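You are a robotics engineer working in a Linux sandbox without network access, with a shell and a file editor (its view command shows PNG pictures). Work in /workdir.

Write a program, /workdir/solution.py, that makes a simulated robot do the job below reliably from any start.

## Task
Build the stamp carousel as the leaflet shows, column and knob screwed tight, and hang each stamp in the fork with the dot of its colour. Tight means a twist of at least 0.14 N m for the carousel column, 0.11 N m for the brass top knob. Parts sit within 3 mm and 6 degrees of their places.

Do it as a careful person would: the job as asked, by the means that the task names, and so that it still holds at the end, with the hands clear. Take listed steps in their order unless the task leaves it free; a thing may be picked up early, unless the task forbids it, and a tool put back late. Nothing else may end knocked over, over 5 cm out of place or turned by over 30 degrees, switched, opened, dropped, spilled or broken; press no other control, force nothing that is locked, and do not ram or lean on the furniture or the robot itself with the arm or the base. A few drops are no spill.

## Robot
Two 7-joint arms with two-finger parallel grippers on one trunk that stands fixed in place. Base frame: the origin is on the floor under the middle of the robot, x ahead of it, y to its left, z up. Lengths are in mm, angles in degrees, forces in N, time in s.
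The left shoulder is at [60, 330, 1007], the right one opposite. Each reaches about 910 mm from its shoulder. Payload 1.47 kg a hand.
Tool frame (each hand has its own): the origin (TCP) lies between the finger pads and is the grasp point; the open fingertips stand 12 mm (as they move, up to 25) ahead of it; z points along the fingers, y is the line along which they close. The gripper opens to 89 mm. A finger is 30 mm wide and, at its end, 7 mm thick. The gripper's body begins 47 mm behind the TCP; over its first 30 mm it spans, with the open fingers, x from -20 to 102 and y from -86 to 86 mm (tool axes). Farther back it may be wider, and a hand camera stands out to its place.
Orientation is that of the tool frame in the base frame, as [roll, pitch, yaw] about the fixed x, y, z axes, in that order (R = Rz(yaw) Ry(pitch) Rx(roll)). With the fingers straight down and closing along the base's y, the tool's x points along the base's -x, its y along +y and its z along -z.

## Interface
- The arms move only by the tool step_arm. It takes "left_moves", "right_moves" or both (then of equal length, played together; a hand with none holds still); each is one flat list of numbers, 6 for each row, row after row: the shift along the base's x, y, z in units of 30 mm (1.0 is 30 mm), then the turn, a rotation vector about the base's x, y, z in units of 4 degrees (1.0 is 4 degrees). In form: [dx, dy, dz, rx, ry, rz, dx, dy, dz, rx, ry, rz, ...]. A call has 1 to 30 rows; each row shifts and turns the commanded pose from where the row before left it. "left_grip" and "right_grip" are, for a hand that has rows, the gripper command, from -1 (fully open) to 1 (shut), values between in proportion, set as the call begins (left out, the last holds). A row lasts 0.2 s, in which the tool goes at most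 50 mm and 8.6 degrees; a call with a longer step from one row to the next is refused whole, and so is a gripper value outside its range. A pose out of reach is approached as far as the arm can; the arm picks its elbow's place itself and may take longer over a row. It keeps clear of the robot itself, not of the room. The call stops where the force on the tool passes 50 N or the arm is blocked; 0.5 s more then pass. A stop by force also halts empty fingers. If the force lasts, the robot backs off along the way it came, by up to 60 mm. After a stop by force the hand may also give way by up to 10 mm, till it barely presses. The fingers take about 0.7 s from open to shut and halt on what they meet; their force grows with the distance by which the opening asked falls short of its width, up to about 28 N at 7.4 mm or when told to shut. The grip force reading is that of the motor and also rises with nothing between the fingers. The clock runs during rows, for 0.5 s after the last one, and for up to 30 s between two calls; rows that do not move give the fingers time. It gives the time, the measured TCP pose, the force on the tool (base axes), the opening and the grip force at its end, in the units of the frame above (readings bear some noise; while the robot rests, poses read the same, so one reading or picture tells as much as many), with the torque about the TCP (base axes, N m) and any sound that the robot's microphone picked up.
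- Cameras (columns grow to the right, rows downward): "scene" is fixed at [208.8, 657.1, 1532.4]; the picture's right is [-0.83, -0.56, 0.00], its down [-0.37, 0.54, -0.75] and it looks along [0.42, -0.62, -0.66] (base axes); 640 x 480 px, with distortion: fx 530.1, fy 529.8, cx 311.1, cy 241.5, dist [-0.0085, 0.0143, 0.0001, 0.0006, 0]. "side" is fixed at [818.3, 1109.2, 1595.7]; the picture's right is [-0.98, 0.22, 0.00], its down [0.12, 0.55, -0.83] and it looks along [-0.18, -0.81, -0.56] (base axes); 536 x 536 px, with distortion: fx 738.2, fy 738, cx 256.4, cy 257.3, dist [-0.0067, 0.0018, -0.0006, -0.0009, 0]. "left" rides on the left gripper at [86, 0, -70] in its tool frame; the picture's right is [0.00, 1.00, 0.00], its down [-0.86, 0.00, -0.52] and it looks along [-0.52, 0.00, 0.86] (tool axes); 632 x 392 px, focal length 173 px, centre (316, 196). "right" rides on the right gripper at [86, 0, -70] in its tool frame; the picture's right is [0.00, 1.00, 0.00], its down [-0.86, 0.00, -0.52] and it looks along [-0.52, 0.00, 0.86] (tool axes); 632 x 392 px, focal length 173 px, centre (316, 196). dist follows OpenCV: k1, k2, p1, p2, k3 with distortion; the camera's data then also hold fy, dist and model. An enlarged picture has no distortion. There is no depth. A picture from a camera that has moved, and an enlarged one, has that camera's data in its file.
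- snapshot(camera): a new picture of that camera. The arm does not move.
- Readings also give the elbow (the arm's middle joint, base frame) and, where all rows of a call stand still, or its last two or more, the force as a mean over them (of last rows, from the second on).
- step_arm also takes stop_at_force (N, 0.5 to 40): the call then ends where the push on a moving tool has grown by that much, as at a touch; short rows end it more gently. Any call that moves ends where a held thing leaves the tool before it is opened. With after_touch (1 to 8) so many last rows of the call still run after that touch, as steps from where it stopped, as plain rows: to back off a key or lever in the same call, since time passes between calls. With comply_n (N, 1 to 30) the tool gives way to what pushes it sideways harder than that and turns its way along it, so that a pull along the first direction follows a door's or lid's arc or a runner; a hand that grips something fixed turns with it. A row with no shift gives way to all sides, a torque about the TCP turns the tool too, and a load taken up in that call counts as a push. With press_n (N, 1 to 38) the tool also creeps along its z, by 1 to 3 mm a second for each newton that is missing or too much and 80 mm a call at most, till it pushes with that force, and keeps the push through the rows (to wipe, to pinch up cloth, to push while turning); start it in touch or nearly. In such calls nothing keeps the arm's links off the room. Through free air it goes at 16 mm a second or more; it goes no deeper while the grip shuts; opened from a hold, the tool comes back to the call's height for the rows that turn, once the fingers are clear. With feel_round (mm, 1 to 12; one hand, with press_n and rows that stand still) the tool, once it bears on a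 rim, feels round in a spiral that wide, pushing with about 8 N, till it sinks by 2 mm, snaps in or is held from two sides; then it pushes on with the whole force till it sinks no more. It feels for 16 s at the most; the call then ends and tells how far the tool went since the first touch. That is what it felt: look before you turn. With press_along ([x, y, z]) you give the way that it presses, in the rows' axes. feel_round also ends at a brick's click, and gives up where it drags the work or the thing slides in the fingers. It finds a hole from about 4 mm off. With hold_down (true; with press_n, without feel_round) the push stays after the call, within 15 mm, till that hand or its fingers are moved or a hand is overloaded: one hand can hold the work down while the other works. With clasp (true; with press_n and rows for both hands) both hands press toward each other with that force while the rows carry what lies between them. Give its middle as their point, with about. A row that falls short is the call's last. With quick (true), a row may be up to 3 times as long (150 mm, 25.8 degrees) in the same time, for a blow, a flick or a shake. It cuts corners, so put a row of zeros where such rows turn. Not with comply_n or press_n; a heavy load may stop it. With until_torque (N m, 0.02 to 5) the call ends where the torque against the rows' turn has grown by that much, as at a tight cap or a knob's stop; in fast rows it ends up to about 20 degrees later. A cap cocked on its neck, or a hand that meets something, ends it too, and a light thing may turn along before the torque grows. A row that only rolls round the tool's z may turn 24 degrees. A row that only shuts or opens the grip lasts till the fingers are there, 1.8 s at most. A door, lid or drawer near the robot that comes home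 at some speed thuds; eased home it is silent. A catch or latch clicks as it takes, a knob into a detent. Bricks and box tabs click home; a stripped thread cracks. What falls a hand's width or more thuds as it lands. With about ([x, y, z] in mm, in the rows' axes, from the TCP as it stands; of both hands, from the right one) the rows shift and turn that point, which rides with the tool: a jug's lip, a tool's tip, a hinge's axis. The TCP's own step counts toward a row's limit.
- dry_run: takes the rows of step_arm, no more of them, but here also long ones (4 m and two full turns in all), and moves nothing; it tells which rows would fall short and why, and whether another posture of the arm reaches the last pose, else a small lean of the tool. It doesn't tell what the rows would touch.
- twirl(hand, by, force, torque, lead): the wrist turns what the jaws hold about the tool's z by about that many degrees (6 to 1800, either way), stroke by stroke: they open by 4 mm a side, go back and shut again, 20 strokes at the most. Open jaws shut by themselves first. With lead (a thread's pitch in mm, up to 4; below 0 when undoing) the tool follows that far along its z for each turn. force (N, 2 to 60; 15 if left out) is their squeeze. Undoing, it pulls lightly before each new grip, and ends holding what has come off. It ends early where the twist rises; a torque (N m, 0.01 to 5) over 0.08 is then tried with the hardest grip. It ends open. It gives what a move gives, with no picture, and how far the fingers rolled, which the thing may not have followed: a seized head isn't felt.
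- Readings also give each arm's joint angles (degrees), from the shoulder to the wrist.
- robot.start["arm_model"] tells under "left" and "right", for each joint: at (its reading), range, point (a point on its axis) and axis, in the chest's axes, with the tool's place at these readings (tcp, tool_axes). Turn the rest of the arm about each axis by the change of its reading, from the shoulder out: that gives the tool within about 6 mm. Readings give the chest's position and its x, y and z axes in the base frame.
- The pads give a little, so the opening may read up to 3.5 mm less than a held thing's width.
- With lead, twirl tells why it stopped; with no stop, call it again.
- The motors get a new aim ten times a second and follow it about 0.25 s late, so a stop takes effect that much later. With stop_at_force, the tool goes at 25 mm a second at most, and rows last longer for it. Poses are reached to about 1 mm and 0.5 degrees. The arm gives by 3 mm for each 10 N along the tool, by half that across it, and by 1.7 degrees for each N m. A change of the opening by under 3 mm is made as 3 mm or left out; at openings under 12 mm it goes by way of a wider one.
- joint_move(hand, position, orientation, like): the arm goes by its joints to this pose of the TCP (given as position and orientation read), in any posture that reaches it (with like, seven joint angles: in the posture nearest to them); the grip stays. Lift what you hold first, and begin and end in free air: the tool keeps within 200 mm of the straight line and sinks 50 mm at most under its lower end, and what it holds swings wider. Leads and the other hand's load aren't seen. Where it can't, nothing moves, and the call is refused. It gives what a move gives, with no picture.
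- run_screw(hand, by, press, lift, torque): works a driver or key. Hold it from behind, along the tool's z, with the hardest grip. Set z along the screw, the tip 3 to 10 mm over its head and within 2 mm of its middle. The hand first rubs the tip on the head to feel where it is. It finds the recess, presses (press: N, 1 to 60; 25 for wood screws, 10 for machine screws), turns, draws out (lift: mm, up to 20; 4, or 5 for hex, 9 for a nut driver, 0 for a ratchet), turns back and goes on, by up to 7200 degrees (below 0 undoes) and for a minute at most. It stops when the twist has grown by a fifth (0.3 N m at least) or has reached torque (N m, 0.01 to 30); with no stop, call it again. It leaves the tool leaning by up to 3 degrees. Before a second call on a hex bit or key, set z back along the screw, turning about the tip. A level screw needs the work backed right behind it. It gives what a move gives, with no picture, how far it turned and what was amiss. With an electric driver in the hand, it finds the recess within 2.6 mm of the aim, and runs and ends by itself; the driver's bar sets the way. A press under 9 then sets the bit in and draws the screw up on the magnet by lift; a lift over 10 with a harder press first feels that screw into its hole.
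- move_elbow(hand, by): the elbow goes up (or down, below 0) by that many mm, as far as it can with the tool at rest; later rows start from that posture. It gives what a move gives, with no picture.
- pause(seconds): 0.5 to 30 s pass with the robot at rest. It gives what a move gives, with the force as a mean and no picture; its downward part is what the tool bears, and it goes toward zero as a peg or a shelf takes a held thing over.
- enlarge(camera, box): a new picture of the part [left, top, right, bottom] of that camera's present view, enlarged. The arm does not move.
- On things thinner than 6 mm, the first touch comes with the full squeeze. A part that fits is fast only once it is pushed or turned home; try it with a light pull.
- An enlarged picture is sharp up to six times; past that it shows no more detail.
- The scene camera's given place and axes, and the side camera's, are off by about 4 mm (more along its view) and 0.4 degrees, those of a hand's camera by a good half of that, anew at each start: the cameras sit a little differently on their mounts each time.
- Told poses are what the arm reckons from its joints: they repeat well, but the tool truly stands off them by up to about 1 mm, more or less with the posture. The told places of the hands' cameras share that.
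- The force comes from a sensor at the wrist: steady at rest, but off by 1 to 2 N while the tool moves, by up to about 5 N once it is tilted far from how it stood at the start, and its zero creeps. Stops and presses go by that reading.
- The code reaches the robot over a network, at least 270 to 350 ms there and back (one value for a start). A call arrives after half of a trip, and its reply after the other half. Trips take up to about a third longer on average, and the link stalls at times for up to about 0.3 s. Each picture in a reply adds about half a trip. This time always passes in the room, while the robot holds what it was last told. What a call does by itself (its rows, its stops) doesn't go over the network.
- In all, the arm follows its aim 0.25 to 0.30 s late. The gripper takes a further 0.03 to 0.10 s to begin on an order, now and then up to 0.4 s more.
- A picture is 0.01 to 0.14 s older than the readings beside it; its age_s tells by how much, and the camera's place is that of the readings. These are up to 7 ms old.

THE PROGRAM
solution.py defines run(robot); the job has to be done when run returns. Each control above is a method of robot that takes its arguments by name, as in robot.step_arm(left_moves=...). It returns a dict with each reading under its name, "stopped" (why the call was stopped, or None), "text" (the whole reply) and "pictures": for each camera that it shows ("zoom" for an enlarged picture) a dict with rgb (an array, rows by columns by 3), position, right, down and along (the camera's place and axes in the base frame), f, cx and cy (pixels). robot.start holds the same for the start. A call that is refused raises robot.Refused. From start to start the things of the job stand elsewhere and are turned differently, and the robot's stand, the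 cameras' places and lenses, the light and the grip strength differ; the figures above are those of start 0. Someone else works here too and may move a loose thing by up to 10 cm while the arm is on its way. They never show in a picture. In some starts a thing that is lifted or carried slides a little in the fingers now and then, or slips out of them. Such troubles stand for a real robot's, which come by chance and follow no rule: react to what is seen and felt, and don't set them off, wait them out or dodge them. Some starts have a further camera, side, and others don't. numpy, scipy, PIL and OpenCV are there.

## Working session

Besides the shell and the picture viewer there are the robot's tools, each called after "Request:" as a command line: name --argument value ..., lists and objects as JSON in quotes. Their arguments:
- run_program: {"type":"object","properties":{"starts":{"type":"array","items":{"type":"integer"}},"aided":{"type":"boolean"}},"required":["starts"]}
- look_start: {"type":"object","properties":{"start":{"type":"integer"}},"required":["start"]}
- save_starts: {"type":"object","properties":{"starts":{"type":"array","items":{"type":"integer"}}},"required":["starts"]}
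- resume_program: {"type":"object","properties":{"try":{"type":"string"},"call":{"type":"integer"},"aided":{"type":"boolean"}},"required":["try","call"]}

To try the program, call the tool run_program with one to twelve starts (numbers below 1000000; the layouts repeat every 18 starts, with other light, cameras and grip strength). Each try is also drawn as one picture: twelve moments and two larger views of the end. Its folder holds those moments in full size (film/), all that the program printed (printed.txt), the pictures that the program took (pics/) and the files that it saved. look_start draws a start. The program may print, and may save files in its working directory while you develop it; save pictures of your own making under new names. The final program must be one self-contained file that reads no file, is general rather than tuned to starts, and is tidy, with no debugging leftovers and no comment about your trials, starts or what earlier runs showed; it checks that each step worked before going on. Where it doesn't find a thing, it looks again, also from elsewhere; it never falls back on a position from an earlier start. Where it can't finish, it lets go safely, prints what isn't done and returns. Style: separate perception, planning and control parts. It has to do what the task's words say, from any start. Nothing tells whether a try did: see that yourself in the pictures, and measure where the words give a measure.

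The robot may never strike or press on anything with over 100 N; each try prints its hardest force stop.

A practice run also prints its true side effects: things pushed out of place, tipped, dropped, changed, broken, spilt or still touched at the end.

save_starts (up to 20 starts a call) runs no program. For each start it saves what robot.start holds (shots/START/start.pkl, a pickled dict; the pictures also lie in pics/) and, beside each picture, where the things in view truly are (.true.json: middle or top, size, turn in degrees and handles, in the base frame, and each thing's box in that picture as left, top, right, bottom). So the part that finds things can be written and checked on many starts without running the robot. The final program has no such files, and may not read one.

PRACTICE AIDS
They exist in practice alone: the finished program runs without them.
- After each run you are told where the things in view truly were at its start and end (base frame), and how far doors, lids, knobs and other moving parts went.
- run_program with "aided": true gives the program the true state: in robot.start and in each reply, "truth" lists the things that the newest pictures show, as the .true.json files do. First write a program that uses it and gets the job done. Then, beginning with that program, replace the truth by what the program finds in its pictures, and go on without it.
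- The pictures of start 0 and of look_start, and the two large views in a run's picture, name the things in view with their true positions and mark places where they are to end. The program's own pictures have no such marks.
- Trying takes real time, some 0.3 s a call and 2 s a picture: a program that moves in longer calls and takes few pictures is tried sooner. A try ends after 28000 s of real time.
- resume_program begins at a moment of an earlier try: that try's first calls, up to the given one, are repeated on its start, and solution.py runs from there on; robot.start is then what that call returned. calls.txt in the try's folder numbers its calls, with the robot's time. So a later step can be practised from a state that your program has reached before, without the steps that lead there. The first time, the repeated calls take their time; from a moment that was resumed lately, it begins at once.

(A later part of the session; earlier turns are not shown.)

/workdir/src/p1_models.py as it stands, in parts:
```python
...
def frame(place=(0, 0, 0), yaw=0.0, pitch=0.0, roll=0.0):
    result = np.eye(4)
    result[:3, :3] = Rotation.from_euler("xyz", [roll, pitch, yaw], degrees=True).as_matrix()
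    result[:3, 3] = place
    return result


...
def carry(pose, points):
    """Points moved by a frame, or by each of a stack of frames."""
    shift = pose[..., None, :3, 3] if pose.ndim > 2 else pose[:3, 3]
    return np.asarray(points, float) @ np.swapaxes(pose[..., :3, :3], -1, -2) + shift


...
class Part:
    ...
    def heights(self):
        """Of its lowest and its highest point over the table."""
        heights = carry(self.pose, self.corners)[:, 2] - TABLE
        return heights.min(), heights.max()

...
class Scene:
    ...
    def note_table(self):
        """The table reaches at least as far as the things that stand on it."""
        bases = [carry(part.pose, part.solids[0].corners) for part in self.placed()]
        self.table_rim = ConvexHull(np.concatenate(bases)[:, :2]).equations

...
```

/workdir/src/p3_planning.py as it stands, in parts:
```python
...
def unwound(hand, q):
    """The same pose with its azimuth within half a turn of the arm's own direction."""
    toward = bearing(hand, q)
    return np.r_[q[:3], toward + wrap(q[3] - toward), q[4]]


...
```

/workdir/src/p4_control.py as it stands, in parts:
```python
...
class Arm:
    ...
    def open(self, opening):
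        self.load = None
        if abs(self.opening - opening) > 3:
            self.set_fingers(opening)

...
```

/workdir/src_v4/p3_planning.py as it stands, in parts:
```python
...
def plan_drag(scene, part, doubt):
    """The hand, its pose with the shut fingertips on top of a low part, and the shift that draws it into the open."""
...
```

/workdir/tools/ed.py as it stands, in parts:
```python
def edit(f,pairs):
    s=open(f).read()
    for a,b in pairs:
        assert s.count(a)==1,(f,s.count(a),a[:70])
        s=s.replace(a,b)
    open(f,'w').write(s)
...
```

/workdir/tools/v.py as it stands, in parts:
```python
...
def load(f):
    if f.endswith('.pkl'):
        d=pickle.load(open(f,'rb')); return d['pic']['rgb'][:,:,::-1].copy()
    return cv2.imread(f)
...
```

```bash
cd /workdir && sed -n 331,640p src/p5*.py
```

```text
        arm.move(np.r_[goal[:2], max(arm.q[2], goal[2] + 10), goal[3:]])
        if not arm.feel(raised(goal, 5), 3.0, 3.0) and not arm.feel(raised(goal, -25), 2.5):
            raise Trouble("the table was not felt under the " + part.name)
        is_as_planned = abs(arm.q[2] - goal[2]) < 5 and lean_of(target) < 30
        self.release()
        part.pose = frame(part.spot, yaw_of(part.pose) * (len(part.yaws) > 1))
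        part.is_lost = not is_as_planned

    def doubt(self, shape=None):
        """Random costs, so that a plan that has failed is not made again."""
        return self.chance.uniform(0, 3 * self.failures, shape)

    def plan_carry(self, part, turn_costs, keep_off):
        if part.is_fallen:
            return plan_righting(self.scene, part, self.doubt)
        if part.heights[0] > 3:
            keep_off = self.scene.foot
        bias = self.doubt((len(SHOULDERS), len(LEANS), len(SPINS)))
        bias += np.array([self.arms[hand] is not self.arm for hand in SHOULDERS])[:, None, None]
        return plan_transfer(self.scene, part, turn_costs, bias, keep_off)

    def fetch(self, part, turn_costs=None, keep_off=None):
        """Get the part into a hand that can mount it, by way of the table if need be; returns the pose
        that it is to have. With keep_off, it is only put down again, away from that thing."""
        scene, checked, measured_by = self.scene, set(), None
        for _ in range(9):
            for lost in (scene.foot, part):
                if lost.pose is None or lost.is_lost:
                    self.find(lost)
            if part in scene.stamps and not keep_off:
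                self.read_label(part)
            try:
                plan = self.plan_carry(part, turn_costs, keep_off)
            except Crowded:
                if keep_off or not self.make_room(part):
                    raise
                continue
            if plan.is_final and measured_by != plan.hand:
                turn, measured_by = inverse(scene.seat(part)) @ plan.target, self.use(plan.hand).hand
                self.measure_carousel(holding_pose(part, plan.target, plan.grasp))
                plan.target = scene.seat(part) @ turn
            if self.pick(part, plan, checked):
                if plan.is_final:
                    return plan.target
                self.set_down(plan.target)
                if keep_off and np.linalg.norm(part.spot - keep_off.spot) > 120 + part.radius:
                    return None
            else:
                self.failures += 0.5
        raise Trouble("the %s could not be taken" % part.name)

    def make_room(self, part):
        """Move away the nearest loose thing that may be in the hand's way. Returns whether there was one."""
        scene = self.scene
        near = [other for other in scene.placed(without=[part, scene.leaflet, scene.foot])
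                if not other.mounted and np.linalg.norm(other.spot - part.spot) < 110 + other.radius]
        if near:
            self.fetch(min(near, key=lambda other: np.linalg.norm(other.spot - part.spot)), keep_off=part)
        return bool(near)

    def retake(self, part):
        """Take a part that sits askew or too high on the carousel, and lift it a little."""
        hand, grasp = plan_retake(self.scene, part, self.doubt)
        arm = self.use(hand)
        arm.open(opening_for(part))
        self.travel(within_reach(hand, [raised(holding_pose(part, part.pose, grasp), hover_for(part))])[0])
        self.grip(part, grasp, part.width)
        arm.feel(raised(arm.q, 5), 6.0, 2.5)

    # ---- the leaflet's steps ----

    def poke(self, aim, start, depth):
        """From a height over the aim, lower the held part to a lesser one. Returns where the hand got."""
        arm = self.arm
        arm.play(arm.line(np.r_[arm.q[:2], aim[2] + start, arm.q[3:]], 4.0)[1:])
        arm.play([raised(aim, start)])
        arm.feel(raised(aim, depth), 3.0, 1.0 if start - depth < 10 else 1.4)
        return arm.tool[:3, 3]

    def thread_on(self, part, seat, rest):
        """Put the held part on its peg, where it comes to rest so high over its seat. Where it catches
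        on a rim, it is lifted and tried at the likeliest other spot."""
        arm, rims = self.arm, RIMS[part.name]
        top, last = rims[0][0], rims[-1][0]
        self.travel(within_reach(arm.hand, [raised(holding_pose(part, seat, arm.load[1]), top + 24)])[0])
        self.measure_load()
        goal, free_force = holding_pose(part, seat, arm.load[1]), arm.reading("force")
        # A touch well off the middle tells how high the peg's top really is.
        beside = shifted(goal, (rims[0][1] + 2.5) * heading(goal[3] + 90))
        felt = self.poke(beside, top + 10, top - 6)[2] - top
        if abs(felt - goal[2]) > 4.5:
            raise Trouble("the %s's peg was not felt where it should be" % part.name)
        goal[2], search = felt, PegSearch([gap for _, gap in rims])
        for _ in range(20):
            offset = self.poke(shifted(goal, search.best_offset()), top + 2.5, last - 3.5) - goal[:3]
            if offset[2] < last - 1.5:
                arm.sink(goal[2] + rest, free_force)
                if arm.q[2] - goal[2] < rest + min(5.0, (last - rest) / 2):
                    return
            if offset[2] > top + 1:
                goal[2] += offset[2] - top
            search.note_catch(offset, int(np.argmin([abs(offset[2] - height) for height, _ in rims])))
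        raise Trouble("the %s would not go on" % part.name)

    def mount(self, part, rest, turn_costs=0 * SPINS):
        """Put a part on the carousel and let go; the peg's place as it was felt is taken over."""
        scene = self.scene
        was_let_go_over_seat = part.is_lost and part.pose is not None and np.linalg.norm(part.spot - scene.foot.spot) < 15
        height = self.feel_top(part) if was_let_go_over_seat else None
        if height is None:
            seat = self.fetch(part, turn_costs)
        else:
            seat = scene.seat(part) @ frame(yaw=yaw_of(part.pose))
            part.pose, part.is_lost = frame(height * UP) @ seat, False
            self.retake(part)
        self.thread_on(part, seat, rest)
        held = self.arm.tool @ self.arm.load[1]
        self.note(scene.foot, frame(on_table(held[:3, 3])), [])
        part.pose, part.mounted = scene.seat(part) @ frame(rest * UP, yaw_of(held)), True
        self.arm.open(opening_for(part))

    def fasten(self, part):
        """Put on the column or the knob, screw it tight, and see that it has gone right down."""
        scene = self.scene
        lead, rest, tight = THREADS[part.name]
        if not part.mounted:
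            self.mount(part, rest)
        hand, q = plan_upright(scene, part, self.arm.hand if self.arm else None)
        arm = self.use(hand)
        arm.open(opening_for(part))
        if np.linalg.norm(arm.q[:3] - q[:3]) > 12:
            self.travel(raised(q, hover_for(part)))
        arm.move(np.r_[q[:3], arm.q[3], 0])
        for _ in range(int(rest / lead / 2) + 3):
            if arm.twirl(by=720, force=25, torque=tight + 0.06, lead=lead)["stopped"]:
                break
        part.pose = scene.seat(part)
        twist = self.tighten(part, tight + 0.06)
        arm.open(opening_for(part))
        arm.rise(hover_for(part) - 10)
        if twist < tight + 0.015:
            raise Trouble("the %s took a twist of only %.2f N m" % (part.name, twist))
        height = self.feel_top(part)
        if height is None or height > 2.7:
            raise Trouble("the %s is not felt to be right down" % part.name)

    def tighten(self, part, aim):
        """Turn on with the hardest grip until the wrist feels the twist aimed at. Returns the most felt."""
        arm = self.arm
        arm.open(part.width + 10)
        q = plan_upright(self.scene, part, arm.hand)[1] + (0, 0, 0, 20, 0)
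        arm.follow(np.array([arm.q, q]))
        slack, most = arm.twist(), 0.0
        arm.set_fingers(0)
        if abs(arm.opening - part.width) > 3.5:
            part.mounted, part.is_lost = False, True
            return 0.0
        for _ in range(16):
            arm.play([arm.q - (0, 0, 0, 2.5, 0)])
            most = max(most, abs(arm.twist() - slack))
            if most >= aim:
                break
        return most

    def put_wheel(self):
        """Move away what the wheel would overhang or crowd, and put it on the column."""
        scene = self.scene
        scene.loading_side = plan_loading_side(scene)
        for part in [scene.knob, *scene.stamps]:
            if part.pose is not None and np.linalg.norm(part.spot - scene.foot.spot) < 132:
                self.fetch(part, keep_off=scene.foot)
        if not scene.wheel.mounted:
            self.mount(scene.wheel, 0.0, np.abs((SPINS - scene.loading_side + 30) % 60 - 30) / 6)
        self.arm.rise(hover_for(scene.wheel) - 10)

    def over_seat(self, stamp, height, outward):
        """The hand's pose with the held stamp so high over its seat, and so far out along its fork."""
        seat = self.scene.seat(stamp)
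        return shifted(holding_pose(stamp, seat, self.arm.load[1]), height * UP - outward * seat[:3, 1])

    def slide_in(self, stamp):
        """Carry the stamp to the mouth of its fork, and along the fork to near its end."""
        self.fetch(stamp, np.where(SPINS == 0, 0, np.inf))
        arm = self.arm
        self.travel(self.over_seat(stamp, ENTRY_LIFT, ENTRY_RING - FORK_RING))
        self.measure_load()
        arm.move(self.over_seat(stamp, ENTRY_LIFT, ENTRY_RING - FORK_RING))
        if arm.feel(self.over_seat(stamp, ENTRY_LIFT, FORK_SPARE), 2.5, 2.5):
            raise Trouble("the %s met something on its way into the fork" % stamp.name)

    def turn_wheel(self, stamp):
        """With the stamp as a crank, turn the wheel so that the next empty fork faces the loading side."""
        arm, scene, start = self.arm, self.scene, self.arm.q
        turn = plan_wheel_turn(scene, arm.hand, start, stamp)
        if turn:
            self.shaken = set(scene.stamps)
            arm.play(swung(scene, start, turn)[1:], stop_at_force=4.0)
            self.note(scene.wheel, scene.wheel.pose @ frame(yaw=arm.q[3] - start[3]), [])

    def put_home(self, stamp):
        """Feel for the end of the fork, lower the stamp until the wheel bears its head, and let go."""
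        arm, outward = self.arm, -FORK_SPARE
        arm.follow(np.array([arm.q, unwound(arm.hand, self.over_seat(stamp, 6, FORK_SPARE))]), 4.0)
        if arm.feel(self.over_seat(stamp, 6, outward), 1.7, 0.6):
            outward = (self.over_seat(stamp, 6, 0) - arm.q)[:3] @ self.scene.seat(stamp)[:3, 1] + FORK_PLAY
            arm.play([self.over_seat(stamp, 6, outward)])
        if not arm.feel(self.over_seat(stamp, -6, outward), 2.0):
            raise Trouble("the wheel was not felt under the %s's head" % stamp.name)
        self.release()
        stamp.mounted = True

    def hang(self, stamp):
        """Hang a stamp in its fork, or put it right there."""
        if stamp.mounted or stamp.is_lost:
            self.review(stamp)
        if stamp not in self.unhung:
            return
        if stamp.mounted:
            self.retake(stamp)
        else:
            self.slide_in(stamp)
            self.turn_wheel(stamp)
        self.put_home(stamp)
        self.review(stamp)
        if stamp in self.unhung:
            raise Trouble("the %s does not hang right" % stamp.name)

    # ---- the whole ----

    def leave_wheel(self):
        """Draw a held stamp out of its fork, or from under the wheel."""
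        arm = self.arm
        offset = (arm.tool @ arm.load[1])[:3, 3] - self.scene.wheel.place
        radius = np.hypot(*offset[:2])
        if radius < ENTRY_RING - 3 and offset[2] < 0:
            arm.feel(raised(arm.q, np.clip(PLATE - STAMP_HANG + ENTRY_LIFT - offset[2], 0.1, 12)), 4.0, 3.0)
            arm.feel(shifted(arm.q, offset * (1, 1, 0) * (ENTRY_RING / radius - 1)), 4.0, 3.0)

    def recover(self):
        """After a trouble: get the hand into free air, and put back on the table whatever it holds."""
        arm = self.arm
        if arm.load and arm.load[0] in self.scene.stamps and self.scene.wheel.mounted:
            self.leave_wheel()
        if arm.q[2] < 1100:
            arm.feel(within_reach(arm.hand, [raised(arm.q, 45)])[0], 6.0, 4.0)
        if arm.load:
            if self.failures > 2:
                self.use(arm.hand)
            self.set_down(plan_rest(self.scene, arm.hand, arm.q, arm.opening, arm.load))

    def attempt(self, step, tries=5):
        """Do a step, trying again after troubles. Returns whether it was done."""
        for self.failures in range(tries):
            try:
                if self.is_troubled and self.arm:
                    self.recover()
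                self.is_troubled = False
                step()
                return True
            except Trouble as trouble:
                self.is_troubled = True
                print("Trouble:", trouble)
        return False

    def build(self):
        """Follow the leaflet. Returns what is left undone."""
        scene = self.scene
        steps = [("find the foot", self.get_ready), ("find the parts", self.take_stock),
                 ("screw the column on", partial(self.fasten, scene.column)), ("put the wheel on", self.put_wheel),
                 ("screw the knob on", partial(self.fasten, scene.knob))]
        while steps and self.attempt(steps[0][1], tries=7):
            steps.pop(0)
        rounds = dict.fromkeys(scene.stamps, 0)
        while not steps and any(rounds[stamp] < 4 for stamp in self.unhung):
            stamp = min(self.unhung, key=lambda stamp: (rounds[stamp], scene.off_loading_side(stamp)))
            rounds[stamp] += 1
            self.attempt(partial(self.hang, stamp), tries=3)
        return [name for name, _ in steps] + ["hang the " + stamp.name for stamp in self.unhung]

    def let_go(self):
        """The last resort: lower the load where it is until something bears it, and open the fingers."""
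        arm = self.arm
        arm.feel(np.r_[arm.q[:2], TABLE + FINGERTIP, arm.q[3:]], 3.0, 3.0)
        self.release()

    def leave(self):
        """Put down what is held and take the hands away."""
        if not self.attempt(self.park) and self.arm.load:
            self.is_troubled = False
            self.attempt(self.let_go, tries=1)
            self.attempt(self.park)


def run(robot):
    job = Job(robot)
    undone = job.build()
    job.leave()
    print("Not done: " + ", ".join(undone) if undone else "The carousel is built.")
```

```bash
cd /workdir && cat dev/t4.py; echo ------; cat dev/off.py; echo -----; cat dev/t25.py; echo -----; cat dev/t27.py; echo ----; cat dev/rp.py; echo ----; cat dev/t29.py
```

```text
exec(open('dev/off.py').read())
import json
LEAF={}
for d in glob.glob('runs/010_*'): LEAF[int(d[-2:])%18]=pickle.load(open(d+'/T.pkl','rb'))
def scene_for(i,rng):
    T={}
    for f in glob.glob(f'shots/{i}/pics/*.true.json'):
        j=json.load(open(f)); 
        for t in (j if isinstance(j,list) else j.get('things',j.get('truth'))): T[t['name']]=t
    T.update(LEAF.get(i,{})); S=Scene()
    for p in S.parts[1:]: t=T[tname(p)]; p.pose=frame([*t['centre'][:2],800],t['yaw']); p.label=1
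    tl=T.get(tname(S.leaflet))
    if tl: S.leaflet.pose=frame(np.array(tl['centre'])-96.5*heading(tl['yaw']+90)-[0,0,129],tl['yaw']+90,30)
    else: S.leaflet.pose=frame([max([p.place[0]+p.radius+15 for p in S.parts[1:] if abs(p.place[1]-S.foot.place[1])<210]),S.foot.place[1],804],0,30)
    S.forks=dict(zip(COLOURS,rng.permutation(6)*60.)); pl=[p.place for p in S.parts[1:]]; S.table_span=(np.min(pl,0),np.max(pl,0)); S.is_surveyed=True
    return S
LAST=[]
if __name__=='__main__':
  for i in map(int,sys.argv[1:]):
    rng=np.random.default_rng(i); S=scene_for(i,rng); t0=time.time(); out='%d:'%i; Q={h:np.array(PARKED[h],float) for h in PARKED}; cur=[None]; worst=[99]
    def go(h,q,o,load=None):
        if cur[0] not in(None,h): c=cur[0]; cur[0]=None; go(c,np.array(PARKED[c],float),45)
        cur[0]=h; LAST[:]=[q,o,load and load[0].name,clearance(S,h,np.array([Q[h],q]),o,load)]; r=plan_route(S,h,Q[h],q,o,load); Q[h]=r[-1]; worst[0]=min(worst[0],clearance(S,h,r,o,load).min())
    def do(p,tc,aside=False):
        global out
        out+=' '+p.name[:3]
        for _ in range(4):
            bias=np.zeros((2,5,24))+np.array([h!=cur[0] for h in SHOULDERS])[:,None,None]
            pl=plan_transfer(S,p,tc,bias,aside and S.foot); g=pl.grasp; h=pl.hand; out+='%s%s%d'%('' if pl.is_final else '*',h[0].upper(),round(tool_pose(inverse(g))[4]))
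            q=holding_pose(p,p.pose,g); go(h,raised(q,hover_for(p)),opening_for(p)); Q[h]=raised(unwound(h,q),25); p.pose=None; q=holding_pose(p,pl.target,g)
            if pl.is_final:
                b=S.wheel if S.wheel.mounted else S.column if S.column.mounted else S.foot
            go(h,shifted(q,entry_shift(S,pl.target)) if pl.is_final and p in S.stamps else within_reach(h,[raised(q,57 if p is S.wheel else 38)])[0],p.width,(p,g))
            p.pose=pl.target; p.mounted=pl.is_final; Q[h]=within_reach(h,[raised(unwound(h,q),hover_for(p)-10)])[0]
            if pl.is_final or aside: return
    try:
        z=np.zeros(24); do(S.column,z); plan_upright(S,S.column,cur[0])
        for p in [S.knob,*S.stamps]:
            if np.linalg.norm(p.place-S.foot.place)<132: do(p,None,True)
        do(S.wheel,wheel_turn_costs(S)); do(S.knob,z); plan_upright(S,S.knob,cur[0])
        for p in S.stamps: do(p,np.where(SPINS==0,0,np.inf))
    except Trouble as t:
        import traceback; out+=' TROUBLE '+str(t)+str([f.lineno for f in traceback.extract_tb(t.__traceback__)])+str(Q)+str(LAST)
    print(out,'gap %.0f %.0fs'%(worst[0],time.time()-t0),flush=True)
------
import sys,glob,pickle,time,importlib.util
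sys.path[:0]=['tools']
src=''.join(open(f).read() for f in sorted(glob.glob('/workdir/src/p*.py')))
exec(compile(src,'sol','exec'),globals())
from v import tile
np.set_printoptions(precision=2,suppress=True,linewidth=200)
TN={'leaflet':'stamp carousel leaflet','foot':'iron carousel foot','wheel':'carousel wheel','column':'carousel column','knob':'brass top knob'}
def tname(p): return TN.get(p.name,p.name.replace('stamp','office stamp'))
def LP(f,cam,hand):
    d=pickle.load(open(f,'rb')); p=Picture(cam,d['pic'],d['state'][hand+'_width']); p.rgb=d['pic']['rgb']; return p
def draw(pic,items,gain=1.4,cover=None):
    im=(255*(pic.rgb[:,:,::-1]/255.)**(1/gain)).astype(np.uint8).copy()
    if cover is not None: im[cover>4000]=im[cover>4000]//2+np.array([0,0,90],np.uint8)
    for solids,pose in items:
        rim,_=outline(pic,solids,pose,3.0)
        for p in pic.project(carry(pose,rim)): cv2.circle(im,(int(p[0]*16),int(p[1]*16)),10,(0,255,0),-1,cv2.LINE_AA,4)
    return im
def loadD(d):
    R=pickle.load(open(d+'/D.pkl','rb')); cams={h:Camera() for h in SHOULDERS}; out=[]
    for e in R['D']:
        data=dict(e['data']); data['rgb']=cv2.imdecode(data['rgb'],1); p=Picture(cams[e['hand']],data,e['opening']); p.rgb=data['rgb']; p.tag=e['tag']; p.hand=e['hand']; p.truth=e['truth']; out.append(p)
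    for h in cams: learn_table_tint([p for p in out if p.hand==h and p.tag=='survey'])
    S=Scene(); S.leaflet.pose=R['leaflet']; T=out[-1].truth
    for p in S.parts[1:]: t=T[tname(p)]; p.pose=frame([*t['centre'][:2],800],t['yaw']+(30 if p is S.wheel else 0))
    S.is_surveyed=True
    return S,cams,out
def camstr(c): return '%s %s'%(c.error[:3,3],Rotation.from_matrix(c.error[:3,:3]).as_rotvec(degrees=True))
def loadC(d):
    S,cams,P=loadD(d); cal=pickle.load(open('dev/cal12.pkl','rb'))
    for h in cams: cams[h].error=cal[d,h]
    return S,cams,P
-----
__name__='x'
exec(open('dev/t4.py').read())
ims=[]
for i in map(int,sys.argv[1:]):
    rng=np.random.default_rng(i); S=scene_for(i,rng); t0=time.time(); out='%d:'%i; Q={h:np.array(PARKED[h],float) for h in PARKED}; cur=[None]; worst=[99]; slow=[0]
    im=np.full((400,640,3),255,np.uint8); PX=lambda p:(int(320-p[1]*0.7),int(400-(p[0]-330)*0.7))
    col=dict(red=(0,0,255),yellow=(0,200,220),green=(0,160,0),blue=(255,0,0),purple=(200,0,160),black=(0,0,0),brass=(0,120,180),steel=(150,150,150),any=(190,190,190))
    for p in S.parts[1:]: cv2.circle(im,PX(p.place),int(p.radius*.7),col[p.paint],1)
    cv2.line(im,PX(carry(S.leaflet.pose,(0,-210,0))),PX(carry(S.leaflet.pose,(0,210,0))),(0,0,0),2); cv2.rectangle(im,PX(S.table_span[0]),PX(S.table_span[1]),(220,220,220))
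    def go(h,q,o,load=None):
        global out
        if cur[0] not in(None,h): c=cur[0]; cur[0]=None; go(c,np.array(PARKED[c],float),45)
        cur[0]=h; t=time.time(); r=(plan_low_route if load else plan_route)(S,h,Q[h],q,o,load); Q[h]=r[-1]; worst[0]=min(worst[0],clearance(S,h,r,o,load).min())
        if load:
            slow[0]=max(slow[0],time.time()-t); c=carry(tool_frame(r)@load[1],load[0].corners); b=c[...,2].min(1)-800; L=measure(r,1,np.inf)
            out+='(%d|%d)'%(L[-1],(np.diff(L)*(b[1:]>45)).sum())
            for k in range(len(r)): cv2.circle(im,PX(c[k].mean(0)),int(1+b[k]/35),col[load[0].paint],-1 if b[k]<45 else 1)
    def do(p,tc,aside=False):
        global out
        out+=' '+p.name[:3]
        for _ in range(4):
            bias=np.zeros((2,len(LEANS),24))+np.array([h!=cur[0] for h in SHOULDERS])[:,None,None]
            pl=plan_transfer(S,p,tc,bias,aside and S.foot); g=pl.grasp; h=pl.hand; out+='%s%s%d'%('' if pl.is_final else '*',h[0].upper(),round(tool_pose(inverse(g))[4]))
            q=holding_pose(p,p.pose,g); go(h,raised(q,hover_for(p)),opening_for(p)); Q[h]=raised(unwound(h,q),16); p.pose=None; q=holding_pose(p,pl.target,g)
            go(h,shifted(q,entry_shift(S,pl.target)) if pl.is_final and p in S.stamps else within_reach(h,[raised(q,(57 if p is S.wheel else 38) if pl.is_final else 16)])[0],p.width,(p,g))
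            tg=pl.target
            if pl.is_final and p in S.stamps:
                t=plan_wheel_turn(S,h,raised(q,10),p); out+='t%d'%t; q=swung(S,q,t)[-1]; S.wheel.pose=S.wheel.pose@frame(yaw=t); tg=S.seat(p)
                for o in S.stamps:
                    if o.mounted: o.pose=S.seat(o)
            p.pose=tg; p.mounted=pl.is_final; Q[h]=within_reach(h,[raised(unwound(h,q),hover_for(p)-10)])[0]
            if pl.is_final and p in S.stamps:
                cam=Camera(); v=View(cam,tool_frame(Q[h]),89); sides=[slant(yaw_of(p.pose)-90,48)]
                qv=plan_viewpoint(S,h,v,p,(0,0,0,bearing(h,p.place),20),190,(0,15,30,45),sides=sides); v=View(cam,tool_frame(qv),89); d=v.eye[:3,3]-p.place-10*UP
                out+='v%d/%d'%(np.degrees(np.arccos(unit(d)@sides[0])),100*v.shows(v.cover(S,p),carry(p.pose,p.landmarks)).mean()); go(h,qv,89)
            if pl.is_final or aside: return
    try:
        z=np.zeros(24); do(S.column,z); plan_upright(S,S.column,cur[0])
        S.loading_side=plan_loading_side(S); out+=' [%d]'%wrap(S.loading_side)
        for p in [S.knob,*S.stamps]:
            if np.linalg.norm(p.place-S.foot.place)<132: do(p,None,True)
        do(S.wheel,np.abs((SPINS-S.loading_side+30)%60-30)/6); do(S.knob,z); plan_upright(S,S.knob,cur[0])
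        for _ in range(6): do(min([p for p in S.stamps if not p.mounted],key=S.off_loading_side),np.where(SPINS==0,0,np.inf))
    except Trouble as t:
        import traceback; out+=' TROUBLE '+str(t)+str([f.lineno for f in traceback.extract_tb(t.__traceback__)])
    print(out,'gap %.0f %.0fs max %.1f'%(worst[0],time.time()-t0,slow[0]),flush=True); cv2.putText(im,str(i),(5,20),0,.7,(0,0,0)); cv2.imwrite('view/r%d.png'%i,im)
-----
# parts lying near the built carousel: can they be righted / dragged?
__name__='x'; exec(open('dev/t4.py').read())
doubt=lambda shape=None: np.zeros(shape) if shape else 0.0
for i in map(int,sys.argv[1:]):
    rng=np.random.default_rng(i); S=scene_for(i,rng); out=[]
    S.loading_side=plan_loading_side(S)
    for p in (S.column,S.wheel,S.knob): p.pose=S.seat(p); p.mounted=True
    S.forks={c:60.0*k for k,c in enumerate(COLOURS)}; S.wheel.pose=S.wheel.pose@frame(yaw=S.loading_side)
    for p in S.stamps[3:]: p.pose=S.seat(p); p.mounted=True
    for trial in range(3):
        p=S.stamps[0]; keep=p.pose
        while 1:
            st=[UPRIGHT,*p.falls][rng.integers(3)]; pl=S.foot.spot+rng.uniform(75,150)*heading(S.loading_side+rng.uniform(-70,70)); p.pose=frame(pl,rng.uniform(-180,180))@st
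            pts=carry(p.pose,p.skin)
            if min(s.distance(carry(inverse(o.pose),pts)).min() for o in S.placed([p]) for s in o.bulk)>1: break
        seq='%d'%i; t0=time.time()
        for k in range(6):
            d=p.spot-S.foot.spot; seq+=' [r%d lean%d]'%(np.linalg.norm(d),round(lean_of(p.pose)))
            try:
                if p.is_fallen: T=plan_righting(S,p,doubt)
                else: T=plan_transfer(S,p,np.where(SPINS==0,0,np.inf),np.zeros((2,len(LEANS),24)))
            except Crowded:
                D=p.heights[1]<45 and plan_drag(S,p,doubt)
                if not D: seq+=' STUCK'; break
                seq+=' drag %s tilt %d'%(D[0],D[1][4]); p.pose=frame(D[2])@p.pose; continue
            if T.is_final: seq+=' final'; break
            p.pose=T.target
            if lean_of(p.pose)<5: p.pose=frame(p.spot,yaw_of(p.pose)); continue
            p.pose=frame(p.spot,np.degrees(np.arctan2(p.pose[1,2],p.pose[0,2])))@p.stance()
        print(seq,'%.1fs'%(time.time()-t0),flush=True); p.pose=keep
----
exec(open('/workdir/dev/off.py').read())
def state(run,n):
    d=pickle.load(open('runs/%s/st/p%04d.pkl'%(run,n),'rb')); S=Scene(); by={p.name:p for p in S.parts}
    for k,(a,b,c,e) in d['poses'].items():
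        if k in by: by[k].pose,by[k].mounted,by[k].label,by[k].is_lost=a,b,c,e
    S.__dict__.update(d['scene']); cams={}
    for h in d['cams']: cams[h]=Camera(); cams[h].__dict__.update(d['cams'][h])
    loads={h:l and (by[l[0]],l[1]) for h,l in d['loads'].items()}
    return S,cams,loads,d['truth'],by
def pic(run,n,cams,loads=None):
    e=pickle.load(open('runs/%s/st/i%04d.pkl'%(run,n),'rb')); data=dict(e['data']); data['rgb']=cv2.imdecode(data['rgb'],1)
    p=Picture(cams[e['hand']],data,e['opening'],loads and loads[e['hand']]); p.rgb=data['rgb']; p.hand=e['hand']; p.n=n; return p
def pics(run): return sorted(int(f[-8:-4]) for f in glob.glob('runs/%s/st/i*.pkl'%run))
def save(name,ims,cols=2,scale=1.0):
    h=max(i.shape[0] for i in ims); w=max(i.shape[1] for i in ims); rows=-(-len(ims)//cols); out=np.zeros((rows*h,cols*w,3),np.uint8)
    for k,i in enumerate(ims):
        if i.ndim==2: i=np.dstack([(np.clip(i,0,1)*255).astype(np.uint8)]*3)
        out[k//cols*h:k//cols*h+i.shape[0],k%cols*w:k%cols*w+i.shape[1]]=i
    cv2.imwrite('view/%s.png'%name,cv2.resize(out,None,fx=scale,fy=scale,interpolation=cv2.INTER_AREA))
def terr(part,pose,T):
    t=T.get(tname(part)); return carry(pose,(0,0,part.height/2))-t['centre']
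----
exec(open('/workdir/dev/rp.py').read())
import time
run,n=sys.argv[1],int(sys.argv[2])
S,cams,loads,T,by=state(run,n); p=pic(run,n,cams,loads); part,grasp=p.load
print(T[tname(part)])
look=Look(S,part,[p]); before=p.tool@grasp
pivot=p.tool@frame((0,0,15))
t=time.time(); sh=np.stack(np.meshgrid(np.arange(-14,15,1.5),0,np.arange(-20,21,1.5)),-1).reshape(-1,3)@p.tool[:3,:3].T
R=[]
for sw in range(-60,61,3):
    pose=pivot@frame(pitch=sw)@inverse(pivot)@before
    sc=look.clarity(pose,sh); R.append((sc.max(),sw,frame(sh[sc.argmax()])@pose))
print(time.time()-t,' '.join('%d:%.2f'%(r[1],r[0]) for r in R))
s,sw,pose=max(R,key=lambda r:r[0]); pose=look.fit(pose,(1.5,.3,1.5,.3,3,0),pivot)
print(look.clarity(pose),lean_of(pose),terr(part,pose,T))
save('k',[draw(p,[(part.solids,pose)])],1)
```

```bash
cd /workdir && cat dev/hooks.py; cat tools/ed.py; cat tools/lg.sh; ls runs | tail -30
```

```text
# ======== DEV HOOKS ========
import pickle, time, os, traceback
np.set_printoptions(precision=2,suppress=True,linewidth=220)
_LOG=open('log.txt','w'); _S=dict(job=None,truth={},n=0,fit=0,t=0,depth=0)
def log(*a):
    print('%4d %6.1f'%(_S['n'],_S['t']),' '*_S['depth'],*a,file=_LOG); _LOG.flush()
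_TN={'leaflet':'stamp carousel leaflet','foot':'iron carousel foot','wheel':'carousel wheel','column':'carousel column','knob':'brass top knob'}
def _err(part,pose):
    t=_S['truth'].get(_TN.get(part.name,part.name.replace('stamp','office stamp')))
    if not t or pose is None: return ''
    c=carry(pose,(0,0,part.height/2)); m=60 if part.name=='wheel' else 360
    y=((yaw_of(pose)-t['yaw']-(30 if m==60 else 0)+m/2)%m-m/2) if len(part.yaws)>1 else 0
    return 'ERR %s yaw %.1f tilt %s'%(c-t['centre'],y,t['tilt'])
def _short(a):
    if isinstance(a,Part): return a.name
    if isinstance(a,Transfer): return 'T(%s to %s lean %d %s)'%(a.hand,wrap(tool_pose(a.target@inverse(a.grasp))*[0,0,0,1,1])[3:].round(),lean_of(a.target),a.target[:3,3].round())+str(a.is_final)
    if isinstance(a,np.ndarray): return str(a[:3,3].round(1))+' %.1f/%.1f'%(yaw_of(a),lean_of(a)) if a.shape==(4,4) else (str(a.round(1)) if a.size<7 else '')
    if isinstance(a,(list,dict,set,Picture)): return ''
    if isinstance(a,tuple): return '('+','.join(_short(x) for x in a)+')'
    if isinstance(a,float): return '%.2f'%a
    return str(a)
def _trace(cls,name,post=None):
    f=getattr(cls,name)
    def g(self,*a,**k):
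        log('>',name,*map(_short,a)); _S['depth']+=1
        try: r=f(self,*a,**k)
        finally: _S['depth']-=1
        x=post(self,a,r) if post else ''
        if r is not None and not isinstance(r,(Picture,list)) or x: log('<',name,_short(r),x)
        return r
    setattr(cls,name,g)
for _n in 'drag turn_wheel put_home look_at_side get_ready take_stock survey find look_round read_label pick grip set_down fetch thread_on mount fasten tighten put_wheel hang slide_in retake release feel_top recover make_room leave_wheel let_go park'.split()+list(globals().get('_MORE',[])):
    if hasattr(Job,_n): _trace(Job,_n)
_trace(Job,'calibrate',lambda s,a,r:'cam %s %s foot %s'%(s.arm.camera.error[:3,3],Rotation.from_matrix(s.arm.camera.error[:3,:3]).as_rotvec(degrees=True),_err(s.scene.foot,s.scene.foot.pose)))
_trace(Job,'review',lambda s,a,r:str([p.name[:3] for p in s.unhung if p.mounted or p.is_lost])+' '+_err(s.scene.wheel,s.scene.wheel.pose))
_trace(Job,'poke',lambda s,a,r:'')
_trace(Job,'measure_carousel')
_ml=Job.measure_load
def _measure_load(s,*a,**k):
    part,g0=s.arm.load; r=_ml(s,*a,**k); g1=s.arm.load[1]; G=(0,0,part.grip_height)
    log('load',part.name,'d',carry(g1,G)-carry(g0,G),'rot',Rotation.from_matrix(g1[:3,:3]@g0[:3,:3].T).as_rotvec(degrees=True),'end',g1[:3,3]-g0[:3,3],'w',s.arm.opening,_err(part,s.arm.tool@g1)); return r
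Job.measure_load=_measure_load
_fu=find_resting
def find_resting(scene,part,pictures,area,stance):
    s,p=_fu(scene,part,pictures,area,stance); log('seen',part.name,'%.2f'%s,_short(p) if p is not None else '',_err(part,p)); return s,p
_fn=find_near
def find_near(scene,part,pictures,pose,*a):
    s,p=_fn(scene,part,pictures,pose,*a); log('near',part.name,'%.2f'%s,'d',p[:3,3]-pose[:3,3],_err(part,p)); return s,p
_ff=find_in_fingers
def find_in_fingers(scene,picture):
    s,g=_ff(scene,picture); log('infingers %.2f'%s,'before',_err(picture.load[0],picture.tool@picture.load[1])); return s,g
_fh=find_hanging
def find_hanging(scene,stamp,picture,span):
    p=_fh(scene,stamp,picture,span); log('hanging',stamp.name,'sharp %.1f'%Look(scene,stamp,[picture]).square_up(stamp.pose,span,4.0)[0],'lab %.2f'%label_evidence(scene,stamp,[picture],p),'misturn %.1f'%wrap(yaw_of(p)-yaw_of(scene.seat(stamp))),_err(stamp,p)); return p
_pl=plan_low_route
def plan_low_route(scene,hand,start,goal,opening,load):
    t=time.process_time(); r=_pl(scene,hand,start,goal,opening,load); b=carry(tool_frame(r)@load[1],load[0].corners)[...,2].min(1)-TABLE
    log('route %.1fs'%(time.process_time()-t),' '.join('(%d,%d,%d)'%(*r[k,:2],b[k]) for k in np.linspace(0,len(r)-1,8).astype(int))); return r
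_mt=Job.gone_things
def _moved(s,but):
    r=_mt(s,but)
    if r: log('MOVED?',[p.name for p in r])
    return r
Job.gone_things=_moved
_call=Arm.call
def _c(s,control,**k):
    r=_call(s,control,**k); _S['n']+=1; _S['t']=r.get('time',_S['t'])
    for t in r.get('truth') or []: _S['truth'][t['name']]=t
    if control not in('enlarge','snapshot'):
        o={a:b for a,b in k.items() if 'moves' not in a and a!='hand'}; n=len(k.get(s.hand+'_moves',[]))//6
        log('.',s.hand[0],control[:5],n,o or '',np.r_[s.tool[:3,3],wrap(tool_pose(s.tool)[3:])].round(1),'F',s.reading('force'),'tw %.3f'%s.twist(),'w',s.opening,'el',s.reading('elbow')[2],'J',s.reading('joint angles')[[0,2,4,5,6]].round(),
            *[(a,r[a]) for a in r if a in('fingers rolled',) or 'sound' in a or 'heard' in a],'STOP '+r['stopped'].replace('the force on the tool changed by as much as was asked','touch')[:110].split('; the commanded')[0] if r.get('stopped') else '')
    return r
Arm.call=_c
_pi=Picture.__init__
def _pinit(s,camera,data,*a,**k):
    _pi(s,camera,data,*a,**k); s.rgb=data['rgb']; s.n=_S['n']; s.raw=data
Picture.__init__=_pinit
_fit=Look.fit
def _f(s,pose,*a,**k):
    r=_fit(s,pose,*a,**k); os.makedirs('fit',exist_ok=True); _S['fit']+=1
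    if len(s.pictures)<3:
      for pic,cover in s:
        im=(255*(pic.rgb[:,:,::-1]/255.)**(1/1.4)).astype(np.uint8).copy()
        for P,c in((pose,(0,0,255)),(r,(0,255,0))):
            pts=carry(P,outline(pic,s.part.marks,P,2.0)[0])
            if len(pts):
              for p in pic.project(pts[pic.shows(cover,pts)]): cv2.circle(im,(int(p[0]*16),int(p[1]*16)),12,c,-1,cv2.LINE_AA,4)
        cv2.imwrite('fit/%04d_%s.jpg'%(pic.n,s.part.name.split()[0]),im)
    return r
Look.fit=_f
def _dump(job,name):
    st=dict(scene=job.scene,cams={h:a.camera for h,a in job.arms.items()},loads={h:a.load for h,a in job.arms.items()},hand=job.arm and job.arm.hand)
    def plain(o):
        if isinstance(o,Part): return o.name
    d=dict(poses={p.name:(p.pose,p.mounted,p.label,p.is_lost) for p in job.scene.parts},scene={k:v for k,v in job.scene.__dict__.items() if k in('forks','table_rim','dot_misfits','loading_side')},
           cams={h:a.camera.__dict__ for h,a in job.arms.items()},loads={h:a.load and (a.load[0].name,a.load[1]) for h,a in job.arms.items()},hand=st['hand'],truth=_S['truth'])
    os.makedirs('st',exist_ok=True); pickle.dump(d,open('st/%s.pkl'%name,'wb'))
def _restore(job,f):
    d=pickle.load(open(f,'rb')); by={p.name:p for p in job.scene.parts}
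    for n,(a,b,c,e) in d['poses'].items(): by[n].pose,by[n].mounted,by[n].label,by[n].is_lost=a,b,c,e
    job.uncalibrated=[]; job.unhung=[p for p in job.scene.stamps if not p.mounted]
    job.scene.__dict__.update(d['scene'])
    if 'table_rim' not in d['scene']:
        e=pickle.load(open(f[:-6]+'02.pkl','rb')); job.scene.table_rim=ConvexHull(np.concatenate([carry(a,by[n].solids[0].corners) for n,(a,*_) in e['poses'].items() if a is not None])[:,:2]).equations
    for h,a in job.arms.items():
        a.camera.__dict__.update(d['cams'][h]); a.load=d['loads'][h] and (by[d['loads'][h][0]],d['loads'][h][1]); a.grip_width=a.opening
    job.arm=d['hand'] and job.arms[d['hand']]
_ap=Arm.picture
def _pic(s,*a,**k):
    r=_ap(s,*a,**k); _dump(_S['job'],'p%04d'%_S['n']); pickle.dump(dict(data=dict(r.raw,rgb=cv2.imencode('.png',r.rgb)[1]),opening=r.opening,hand=s.hand),open('st/i%04d.pkl'%_S['n'],'wb')); return r
Arm.picture=_pic
_att=Job.attempt
def _attempt(s,step,*a,**k):
    _S['step']=_S.get('step',-1)+1
    if _RESUME and _S['step']<_RESUME[1]: return True
    if _STOP is not None and _S['step']>=_STOP: return False
    _dump(s,'step%02d'%_S['step']); log('=== STEP',_S['step'],'call',_S['n'])
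    return _att(s,step,*a,**k)
Job.attempt=_attempt
_print=print
def print(*a,**k):
    if 'file' not in k: log('PRINT',*a)
    _print(*a,**k)
_ji=Job.__init__
def _jinit(s,robot):
    _ji(s,robot); _S['job']=s
    if _RESUME: _restore(s,'/workdir/runs/%s/st/step%02d.pkl'%_RESUME[:2]); _S['n']=_RESUME[2]; s.scene.loading_side=s.scene.loading_side or (plan_loading_side(s.scene) if s.scene.wheel.mounted else None); log('loading',s.scene.loading_side)
Job.__init__=_jinit
_run=run
def run(robot):
    for t in robot.start.get('truth') or []: _S['truth'][t['name']]=t
    t0=time.process_time()
    try: _run(robot)
    except Exception:
        log(traceback.format_exc()); _print(traceback.format_exc()[-400:])
    if robot.start.get('truth'):
        for c in ('scene','left','right'):
            for t in robot.snapshot(camera=c).get('truth') or []: _S['truth'][t['name']]=t
        T=_S['truth']; C=lambda n:np.array(T[n]['centre']); F=C(_TN['foot']); o=[]
        for n,z in (('column',893.5),('wheel',940.5),('knob',965.5)):
            d=C(_TN[n])-F
            if np.hypot(*d[:2])>1.6 or abs(C(_TN[n])[2]-z)>1.6 or T[_TN[n]]['tilt']>2: o.append('%s %s'%(n,d))
        for c in COLOURS:
            t=T[c+' office stamp']; d=C(c+' office stamp')-F; a=np.degrees(np.arctan2(d[1],d[0])); e=(np.hypot(*d[:2])-56.6,t['centre'][2]-916,float(wrap(t['yaw']-a-90)),t['tilt'])
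            log('FINAL',c,np.array(e))
            if abs(e[0])>2 or abs(e[1])>1.1 or abs(e[2])>4 or e[3]>2: o.append('%s %s'%(c,np.array(e).round(1)))
        _print('CHECK',*(o or ['ok']))
    _print('end t=%.0f calls=%d cpu=%.0f'%(_S['t'],_S['n'],time.process_time()-t0))

# ---- fault injection: open the fingers once, where the load first is so near the foot's axis ----
if _FAULT:
    _play=Arm.play
    def _p(s,poses,*a,**k):
        F=_S.setdefault('faults',None)
        if F is None:
            rng=np.random.default_rng(int(abs(s.robot.start['left_position'][0]*10+s.robot.start['right_position'][1]*1000)))
            F=_S['faults']={n:float(rng.uniform(*v)) for n,v in _FAULT[int(rng.integers(len(_FAULT)))].items()}; _print('FAULTS',{n:round(v) for n,v in F.items()})
        n=s.load and s.load[0].name.split()[0]
        if n in F and len(poses)>1 and lean_of(s.tool@s.load[1])<30:
            d=np.linalg.norm((tool_frame(poses)@s.load[1])[:,:2,3]-_S['job'].scene.foot.place[:2],axis=1); hit=np.flatnonzero(d<F[n])
            if len(hit) and d[0]>F[n]-3:
                del F[n]; _play(s,poses[:hit[0]+1],*a,**k); log('INJECT',n,'r %.0f'%d[hit[0]],'h %.0f'%((s.tool@s.load[1])[2,3]-TABLE))
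                s.set_fingers(s.opening+14); s.call('pause',seconds=1.0); s.set_fingers(0); s.check_load()
        return _play(s,poses,*a,**k)
    Arm.play=_p
def edit(f,pairs):
    s=open(f).read()
    for a,b in pairs:
        assert s.count(a)==1,(f,s.count(a),a[:70])
        s=s.replace(a,b)
    open(f,'w').write(s)
def between(f,a,b,new):
    s=open(f).read(); i=s.index(a); j=s.index(b,i) if b else len(s)
    open(f,'w').write(s[:i]+new+s[j:])
P1,P2,P3,P4,P5=['/workdir/src/'+n+'.py' for n in('p1_models','p2_perception','p3_planning','p4_control','p5_job')]
#!/bin/bash
# lg.sh run from to : compact log between calls
awk -v a=$2 -v b=$3 '$1>=a && $1<=b' runs/$1/log.txt | sed -E 's/^ *([0-9]+) +[0-9.]+ +/\1 /; s/ el [0-9.]+ J \[[^]]*\]//; s/ +/ /g; s/STOP stopped in row ([0-9]+) \([a-z]+ hand\):/STOP \1/; s/\{.stop_at_force.: ([0-9.]+)\}/f\1/; s/step_ //' | cut -c1-${4:-170}
014_start5
014_start6
014_start7
014_start8
014_start9
015_start0
015_start1
015_start10
015_start11
015_start2
015_start3
015_start4
015_start5
015_start6
015_start7
015_start8
015_start9
016_start1
017_start54
017_start55
017_start56
017_start57
017_start58
017_start59
017_start60
017_start61
017_start62
017_start63
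017_start64
017_start65
```

```bash
cd /workdir && cp -r src src_v5a && python3 - <<'E'
exec(open('tools/ed.py').read())
edit('dev/t4.py',[("pl=[p.place for p in S.parts[1:]]; S.table_span=(np.min(pl,0),np.max(pl,0)); S.is_surveyed=True","S.note_table()")])
edit('dev/off.py',[("S.is_surveyed=True","S.note_table()")])
edit('dev/t25.py',[("; cv2.rectangle(im,PX(S.table_span[0]),PX(S.table_span[1]),(220,220,220))",""),("unwound(h,q),16)","unwound(h,q),23)"),("else 16)","else 23)")])
edit('dev/t27.py',[("""                D=p.heights[1]<45 and plan_drag(S,p,doubt)
                if not D: seq+=' STUCK'; break
                seq+=' drag %s tilt %d'%(D[0],D[1][4]); p.pose=frame(D[2])@p.pose; continue
""","""                seq+=' STUCK'; break
""")])
edit('dev/rp.py',[("cams={}\n    for h in d['cams']","cams={}\n    if 'table_rim' not in d['scene']:\n        e=pickle.load(open('runs/%s/st/step02.pkl'%run,'rb')); S.table_rim=ConvexHull(np.concatenate([carry(a,by[k].solids[0].corners) for k,(a,*_) in e['poses'].items() if a is not None])[:,:2]).equations\n    for h in d['cams']")])
E
export OMP_NUM_THREADS=1 OPENBLAS_NUM_THREADS=1
(python3 dev/t25.py 0 1 2 3 4 5 6 7 8 > /tmp/a.txt 2>&1 &) ; python3 dev/t25.py 9 10 11 12 13 14 15 16 17 > /tmp/b.txt 2>&1; sleep 20; cat /tmp/a.txt /tmp/b.txt | cut -c1-420
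```

```text
0: colL0(301|34) [-105] wheL0(350|273) knoL0(450|251) pur*R0(293|0)R10(99|68)t-60v2/100 blaR20(329|69)t-60v2/100 yelR10(176|72)t-55v6/100 redR10(163|65)t-65v2/100 bluR10(173|73)t-60v2/100 greR10(306|68)t0v2/100 gap 8 5s max 0.3
1: colL0(226|33) [-90] kno*L0(175|0) wheL0(380|259) knoL0(341|239) purL0(183|73)t-60v7/100 yelL0(91|68)t-60v7/100 bluR0(356|69)t-60v7/100 greR0(260|69)t-45v1/100 blaR0(201|71)t-75v7/100 redR0(372|86)t0v2/100 gap 7 6s max 0.4
2: col*R30(522|0)R0(249|33) [-90] wheR0(284|266) kno*L0(160|0)R0(269|252) purR0(232|142)t-60v7/100 blaR10(271|76)t-55v4/100 greR0(126|71)t-65v7/100 redR0(238|77)t-40v6/100 bluR0(348|76)t-35v4/100 yelR10(156|98)t0v8/100 gap 9 7s max 0.4
3: colL0(356|34) [-105] bla*R0(39|0) wheL0(298|272) knoL0(394|256) blaR0(100|68)t-60v5/100 bluR0(242|72)t-60v5/100 redR0(136|111)t-60v5/100 purR0(265|89)t-40v1/100 greR0(207|66)t-80v5/100 yelR0(181|65)t0v1/100 gap 11 5s max 0.3
4: colL0(365|34) [-90] wheL0(290|264) knoL0(318|249) bluR0(409|70)t-60v4/100 greR0(204|74)t-60v4/100 redR0(222|64)t-40v1/100 yelR0(151|84)t-80v4/100 blaR0(218|112)t-60v4/100 purR0(331|88)t0v1/100 gap 10 5s max 0.3
5: colL0(258|34) [-90] wheL0(280|254) kno*L20(249|0)L0(272|254) bluR0(323|101)t-60v4/100 yelR0(99|68)t-60v4/100 purR0(245|76)t-45v5/100 blaR0(275|93)t-75v4/100 redR0(124|66)t-60v4/100 greR0(260|86)t0v3/100 gap 9 7s max 0.3
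6: col*L10(116|0)L0(162|48) [-90] kno*L10(361|103) wheL0(368|334) knoL0(261|244) redR0(122|68)t-60v1/100 yelR10(373|238)t-25v7/100 purR10(229|93)t-90v1/100 bluR0(236|65)t-65v1/100 greR0(150|83)t-60v1/100 blaR0(183|87)t0v4/100 gap 12 5s max 0.3
7: colL0(265|34) [-75] wheL0(380|259) knoL0(287|236) blaR0(261|106)t-60v1/100 bluL0(83|63)t-55v3/100 redR0(289|85)t-65v1/100 greR0(301|85)t-60v1/100 purR0(208|68)t-40v4/100 yelR0(241|71)t0v5/100 gap 9 7s max 0.7
8: colL0(213|34) [-60] blu*L0(44|0) wheL0(305|271) kno*L20(112|0)L0(309|249) blaR0(256|93)t-60v3/100 greR0(332|74)t-50v3/100 redR0(317|69)t-70v3/100 bluR0(101|70)t-60v3/100 purR0(165|63)t-50v3/100 yelR0(325|84)t0v2/100 gap 8 9s max 0.5
9: colL0(373|34) [-60] blu*R0(130|0) wheR0(382|261) knoL0(535|248) redR0(178|58)t60v1/100 greR0(130|57)t60v1/100 blaR0(245|70)t50v9/100 purR0(127|67)t70v1/100 yelR0(201|65)t50v9/100 bluR0(137|72)t0v3/100 gap 8 5s max 0.3
10: colL0(307|34) [-60] wheL0(286|261) knoL0(359|239) greR0(141|116)t60v5/100 blaR0(315|143)t60v5/100 purR0(100|76)t60v5/100 yelR0(344|94)t60v5/100 redR0(175|83)t60v5/100 bluR0(99|68)t0v2/100 gap 9 5s max 0.3
11: col*L20(156|0)L0(187|33) [-75] pur*R0(80|0) wheL0(281|255) knoL0(247|227) bluR0(206|72)t-60v7/100 blaR0(395|68)t-60v7/100 yelR0(426|86)t-60v7/100 purR0(108|85)t-60v7/100 redR0(141|89)t-60v7/100 greR0(197|74)t0v3/100 gap 3 7s max 0.2
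12: colL0(471|35) [-60] blu*R0(194|0) wheL0(412|377) knoL0(395|266) greR0(184|156)t-60v7/100 yelR0(358|230)t-60v7/100 purR0(82|63)t-60v7/100 bluR0(119|87)t-60v7/100 blaR0(161|61)t-60v7/100 redR0(159|67)t0v2/100 gap 9 6s max 0.4
13: colL0(212|34) [-90] wheL0(359|265) knoL0(390|251) purL0(133|63)t-60v8/100 yelL10(109|62)t-60v8/100 bluL0(216|75)t-60v8/100 bla*R30(315|0)L0(110|63)t-60v8/100 greR10(225|63)t-60v6/100 redR10(338|69)t0v8/100 gap 8 6s max 0.3
14: col*L10(125|0)L0(157|49) [-90] wheL10(338|268) kno*L20(262|0)R0(260|243) blaR0(168|61)t60v4/100 redR0(102|65)t60v4/100 greR0(212|68)t60v4/100 purR0(144|69)t60v4/100 bluR0(149|75)t60v4/100 yelR0(173|66)t0v3/100 gap 10 9s max 0.3
15: col*L10(469|0)L0(189|33) [-90] wheL0(296|270) knoL0(350|239) bluR0(116|86)t-40v4/100 blaR10(337|78)t-80v1/100 yelR0(123|68)t-40v4/100 redR10(273|68)t-80v1/100 gre*R10(263|0)R0(99|67)t-60v1/100 purR0(259|81)t0v4/100 gap 10 6s max 0.3
16: col*L10(227|0)R0(207|33) [-120] yel*R0(58|0) gre*R0(396|102) wheR10(362|268) knoR0(324|247) bluR0(238|123)t-60v1/100 purR0(96|65)t90v9/98 yelR0(101|69)t90v3/100 blaR0(224|74)t60v3/100 greR0(145|67)t60v3/100 redR0(194|63)t0v3/100 gap 9 7s max 0.4
17: col*L10(172|0)L0(158|49) [-105] wheL0(347|269) kno*R20(434|260)L0(318|240) purR10(319|70)t-60v2/100 yelR10(111|60)t-60v2/100 redR10(228|76)t-60v2/100 bluR10(165|58)t-35v3/100 blaR10(171|73)t-75v8/100 greR10(199|62)t0v3/100 gap 7 9s max 0.6
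```

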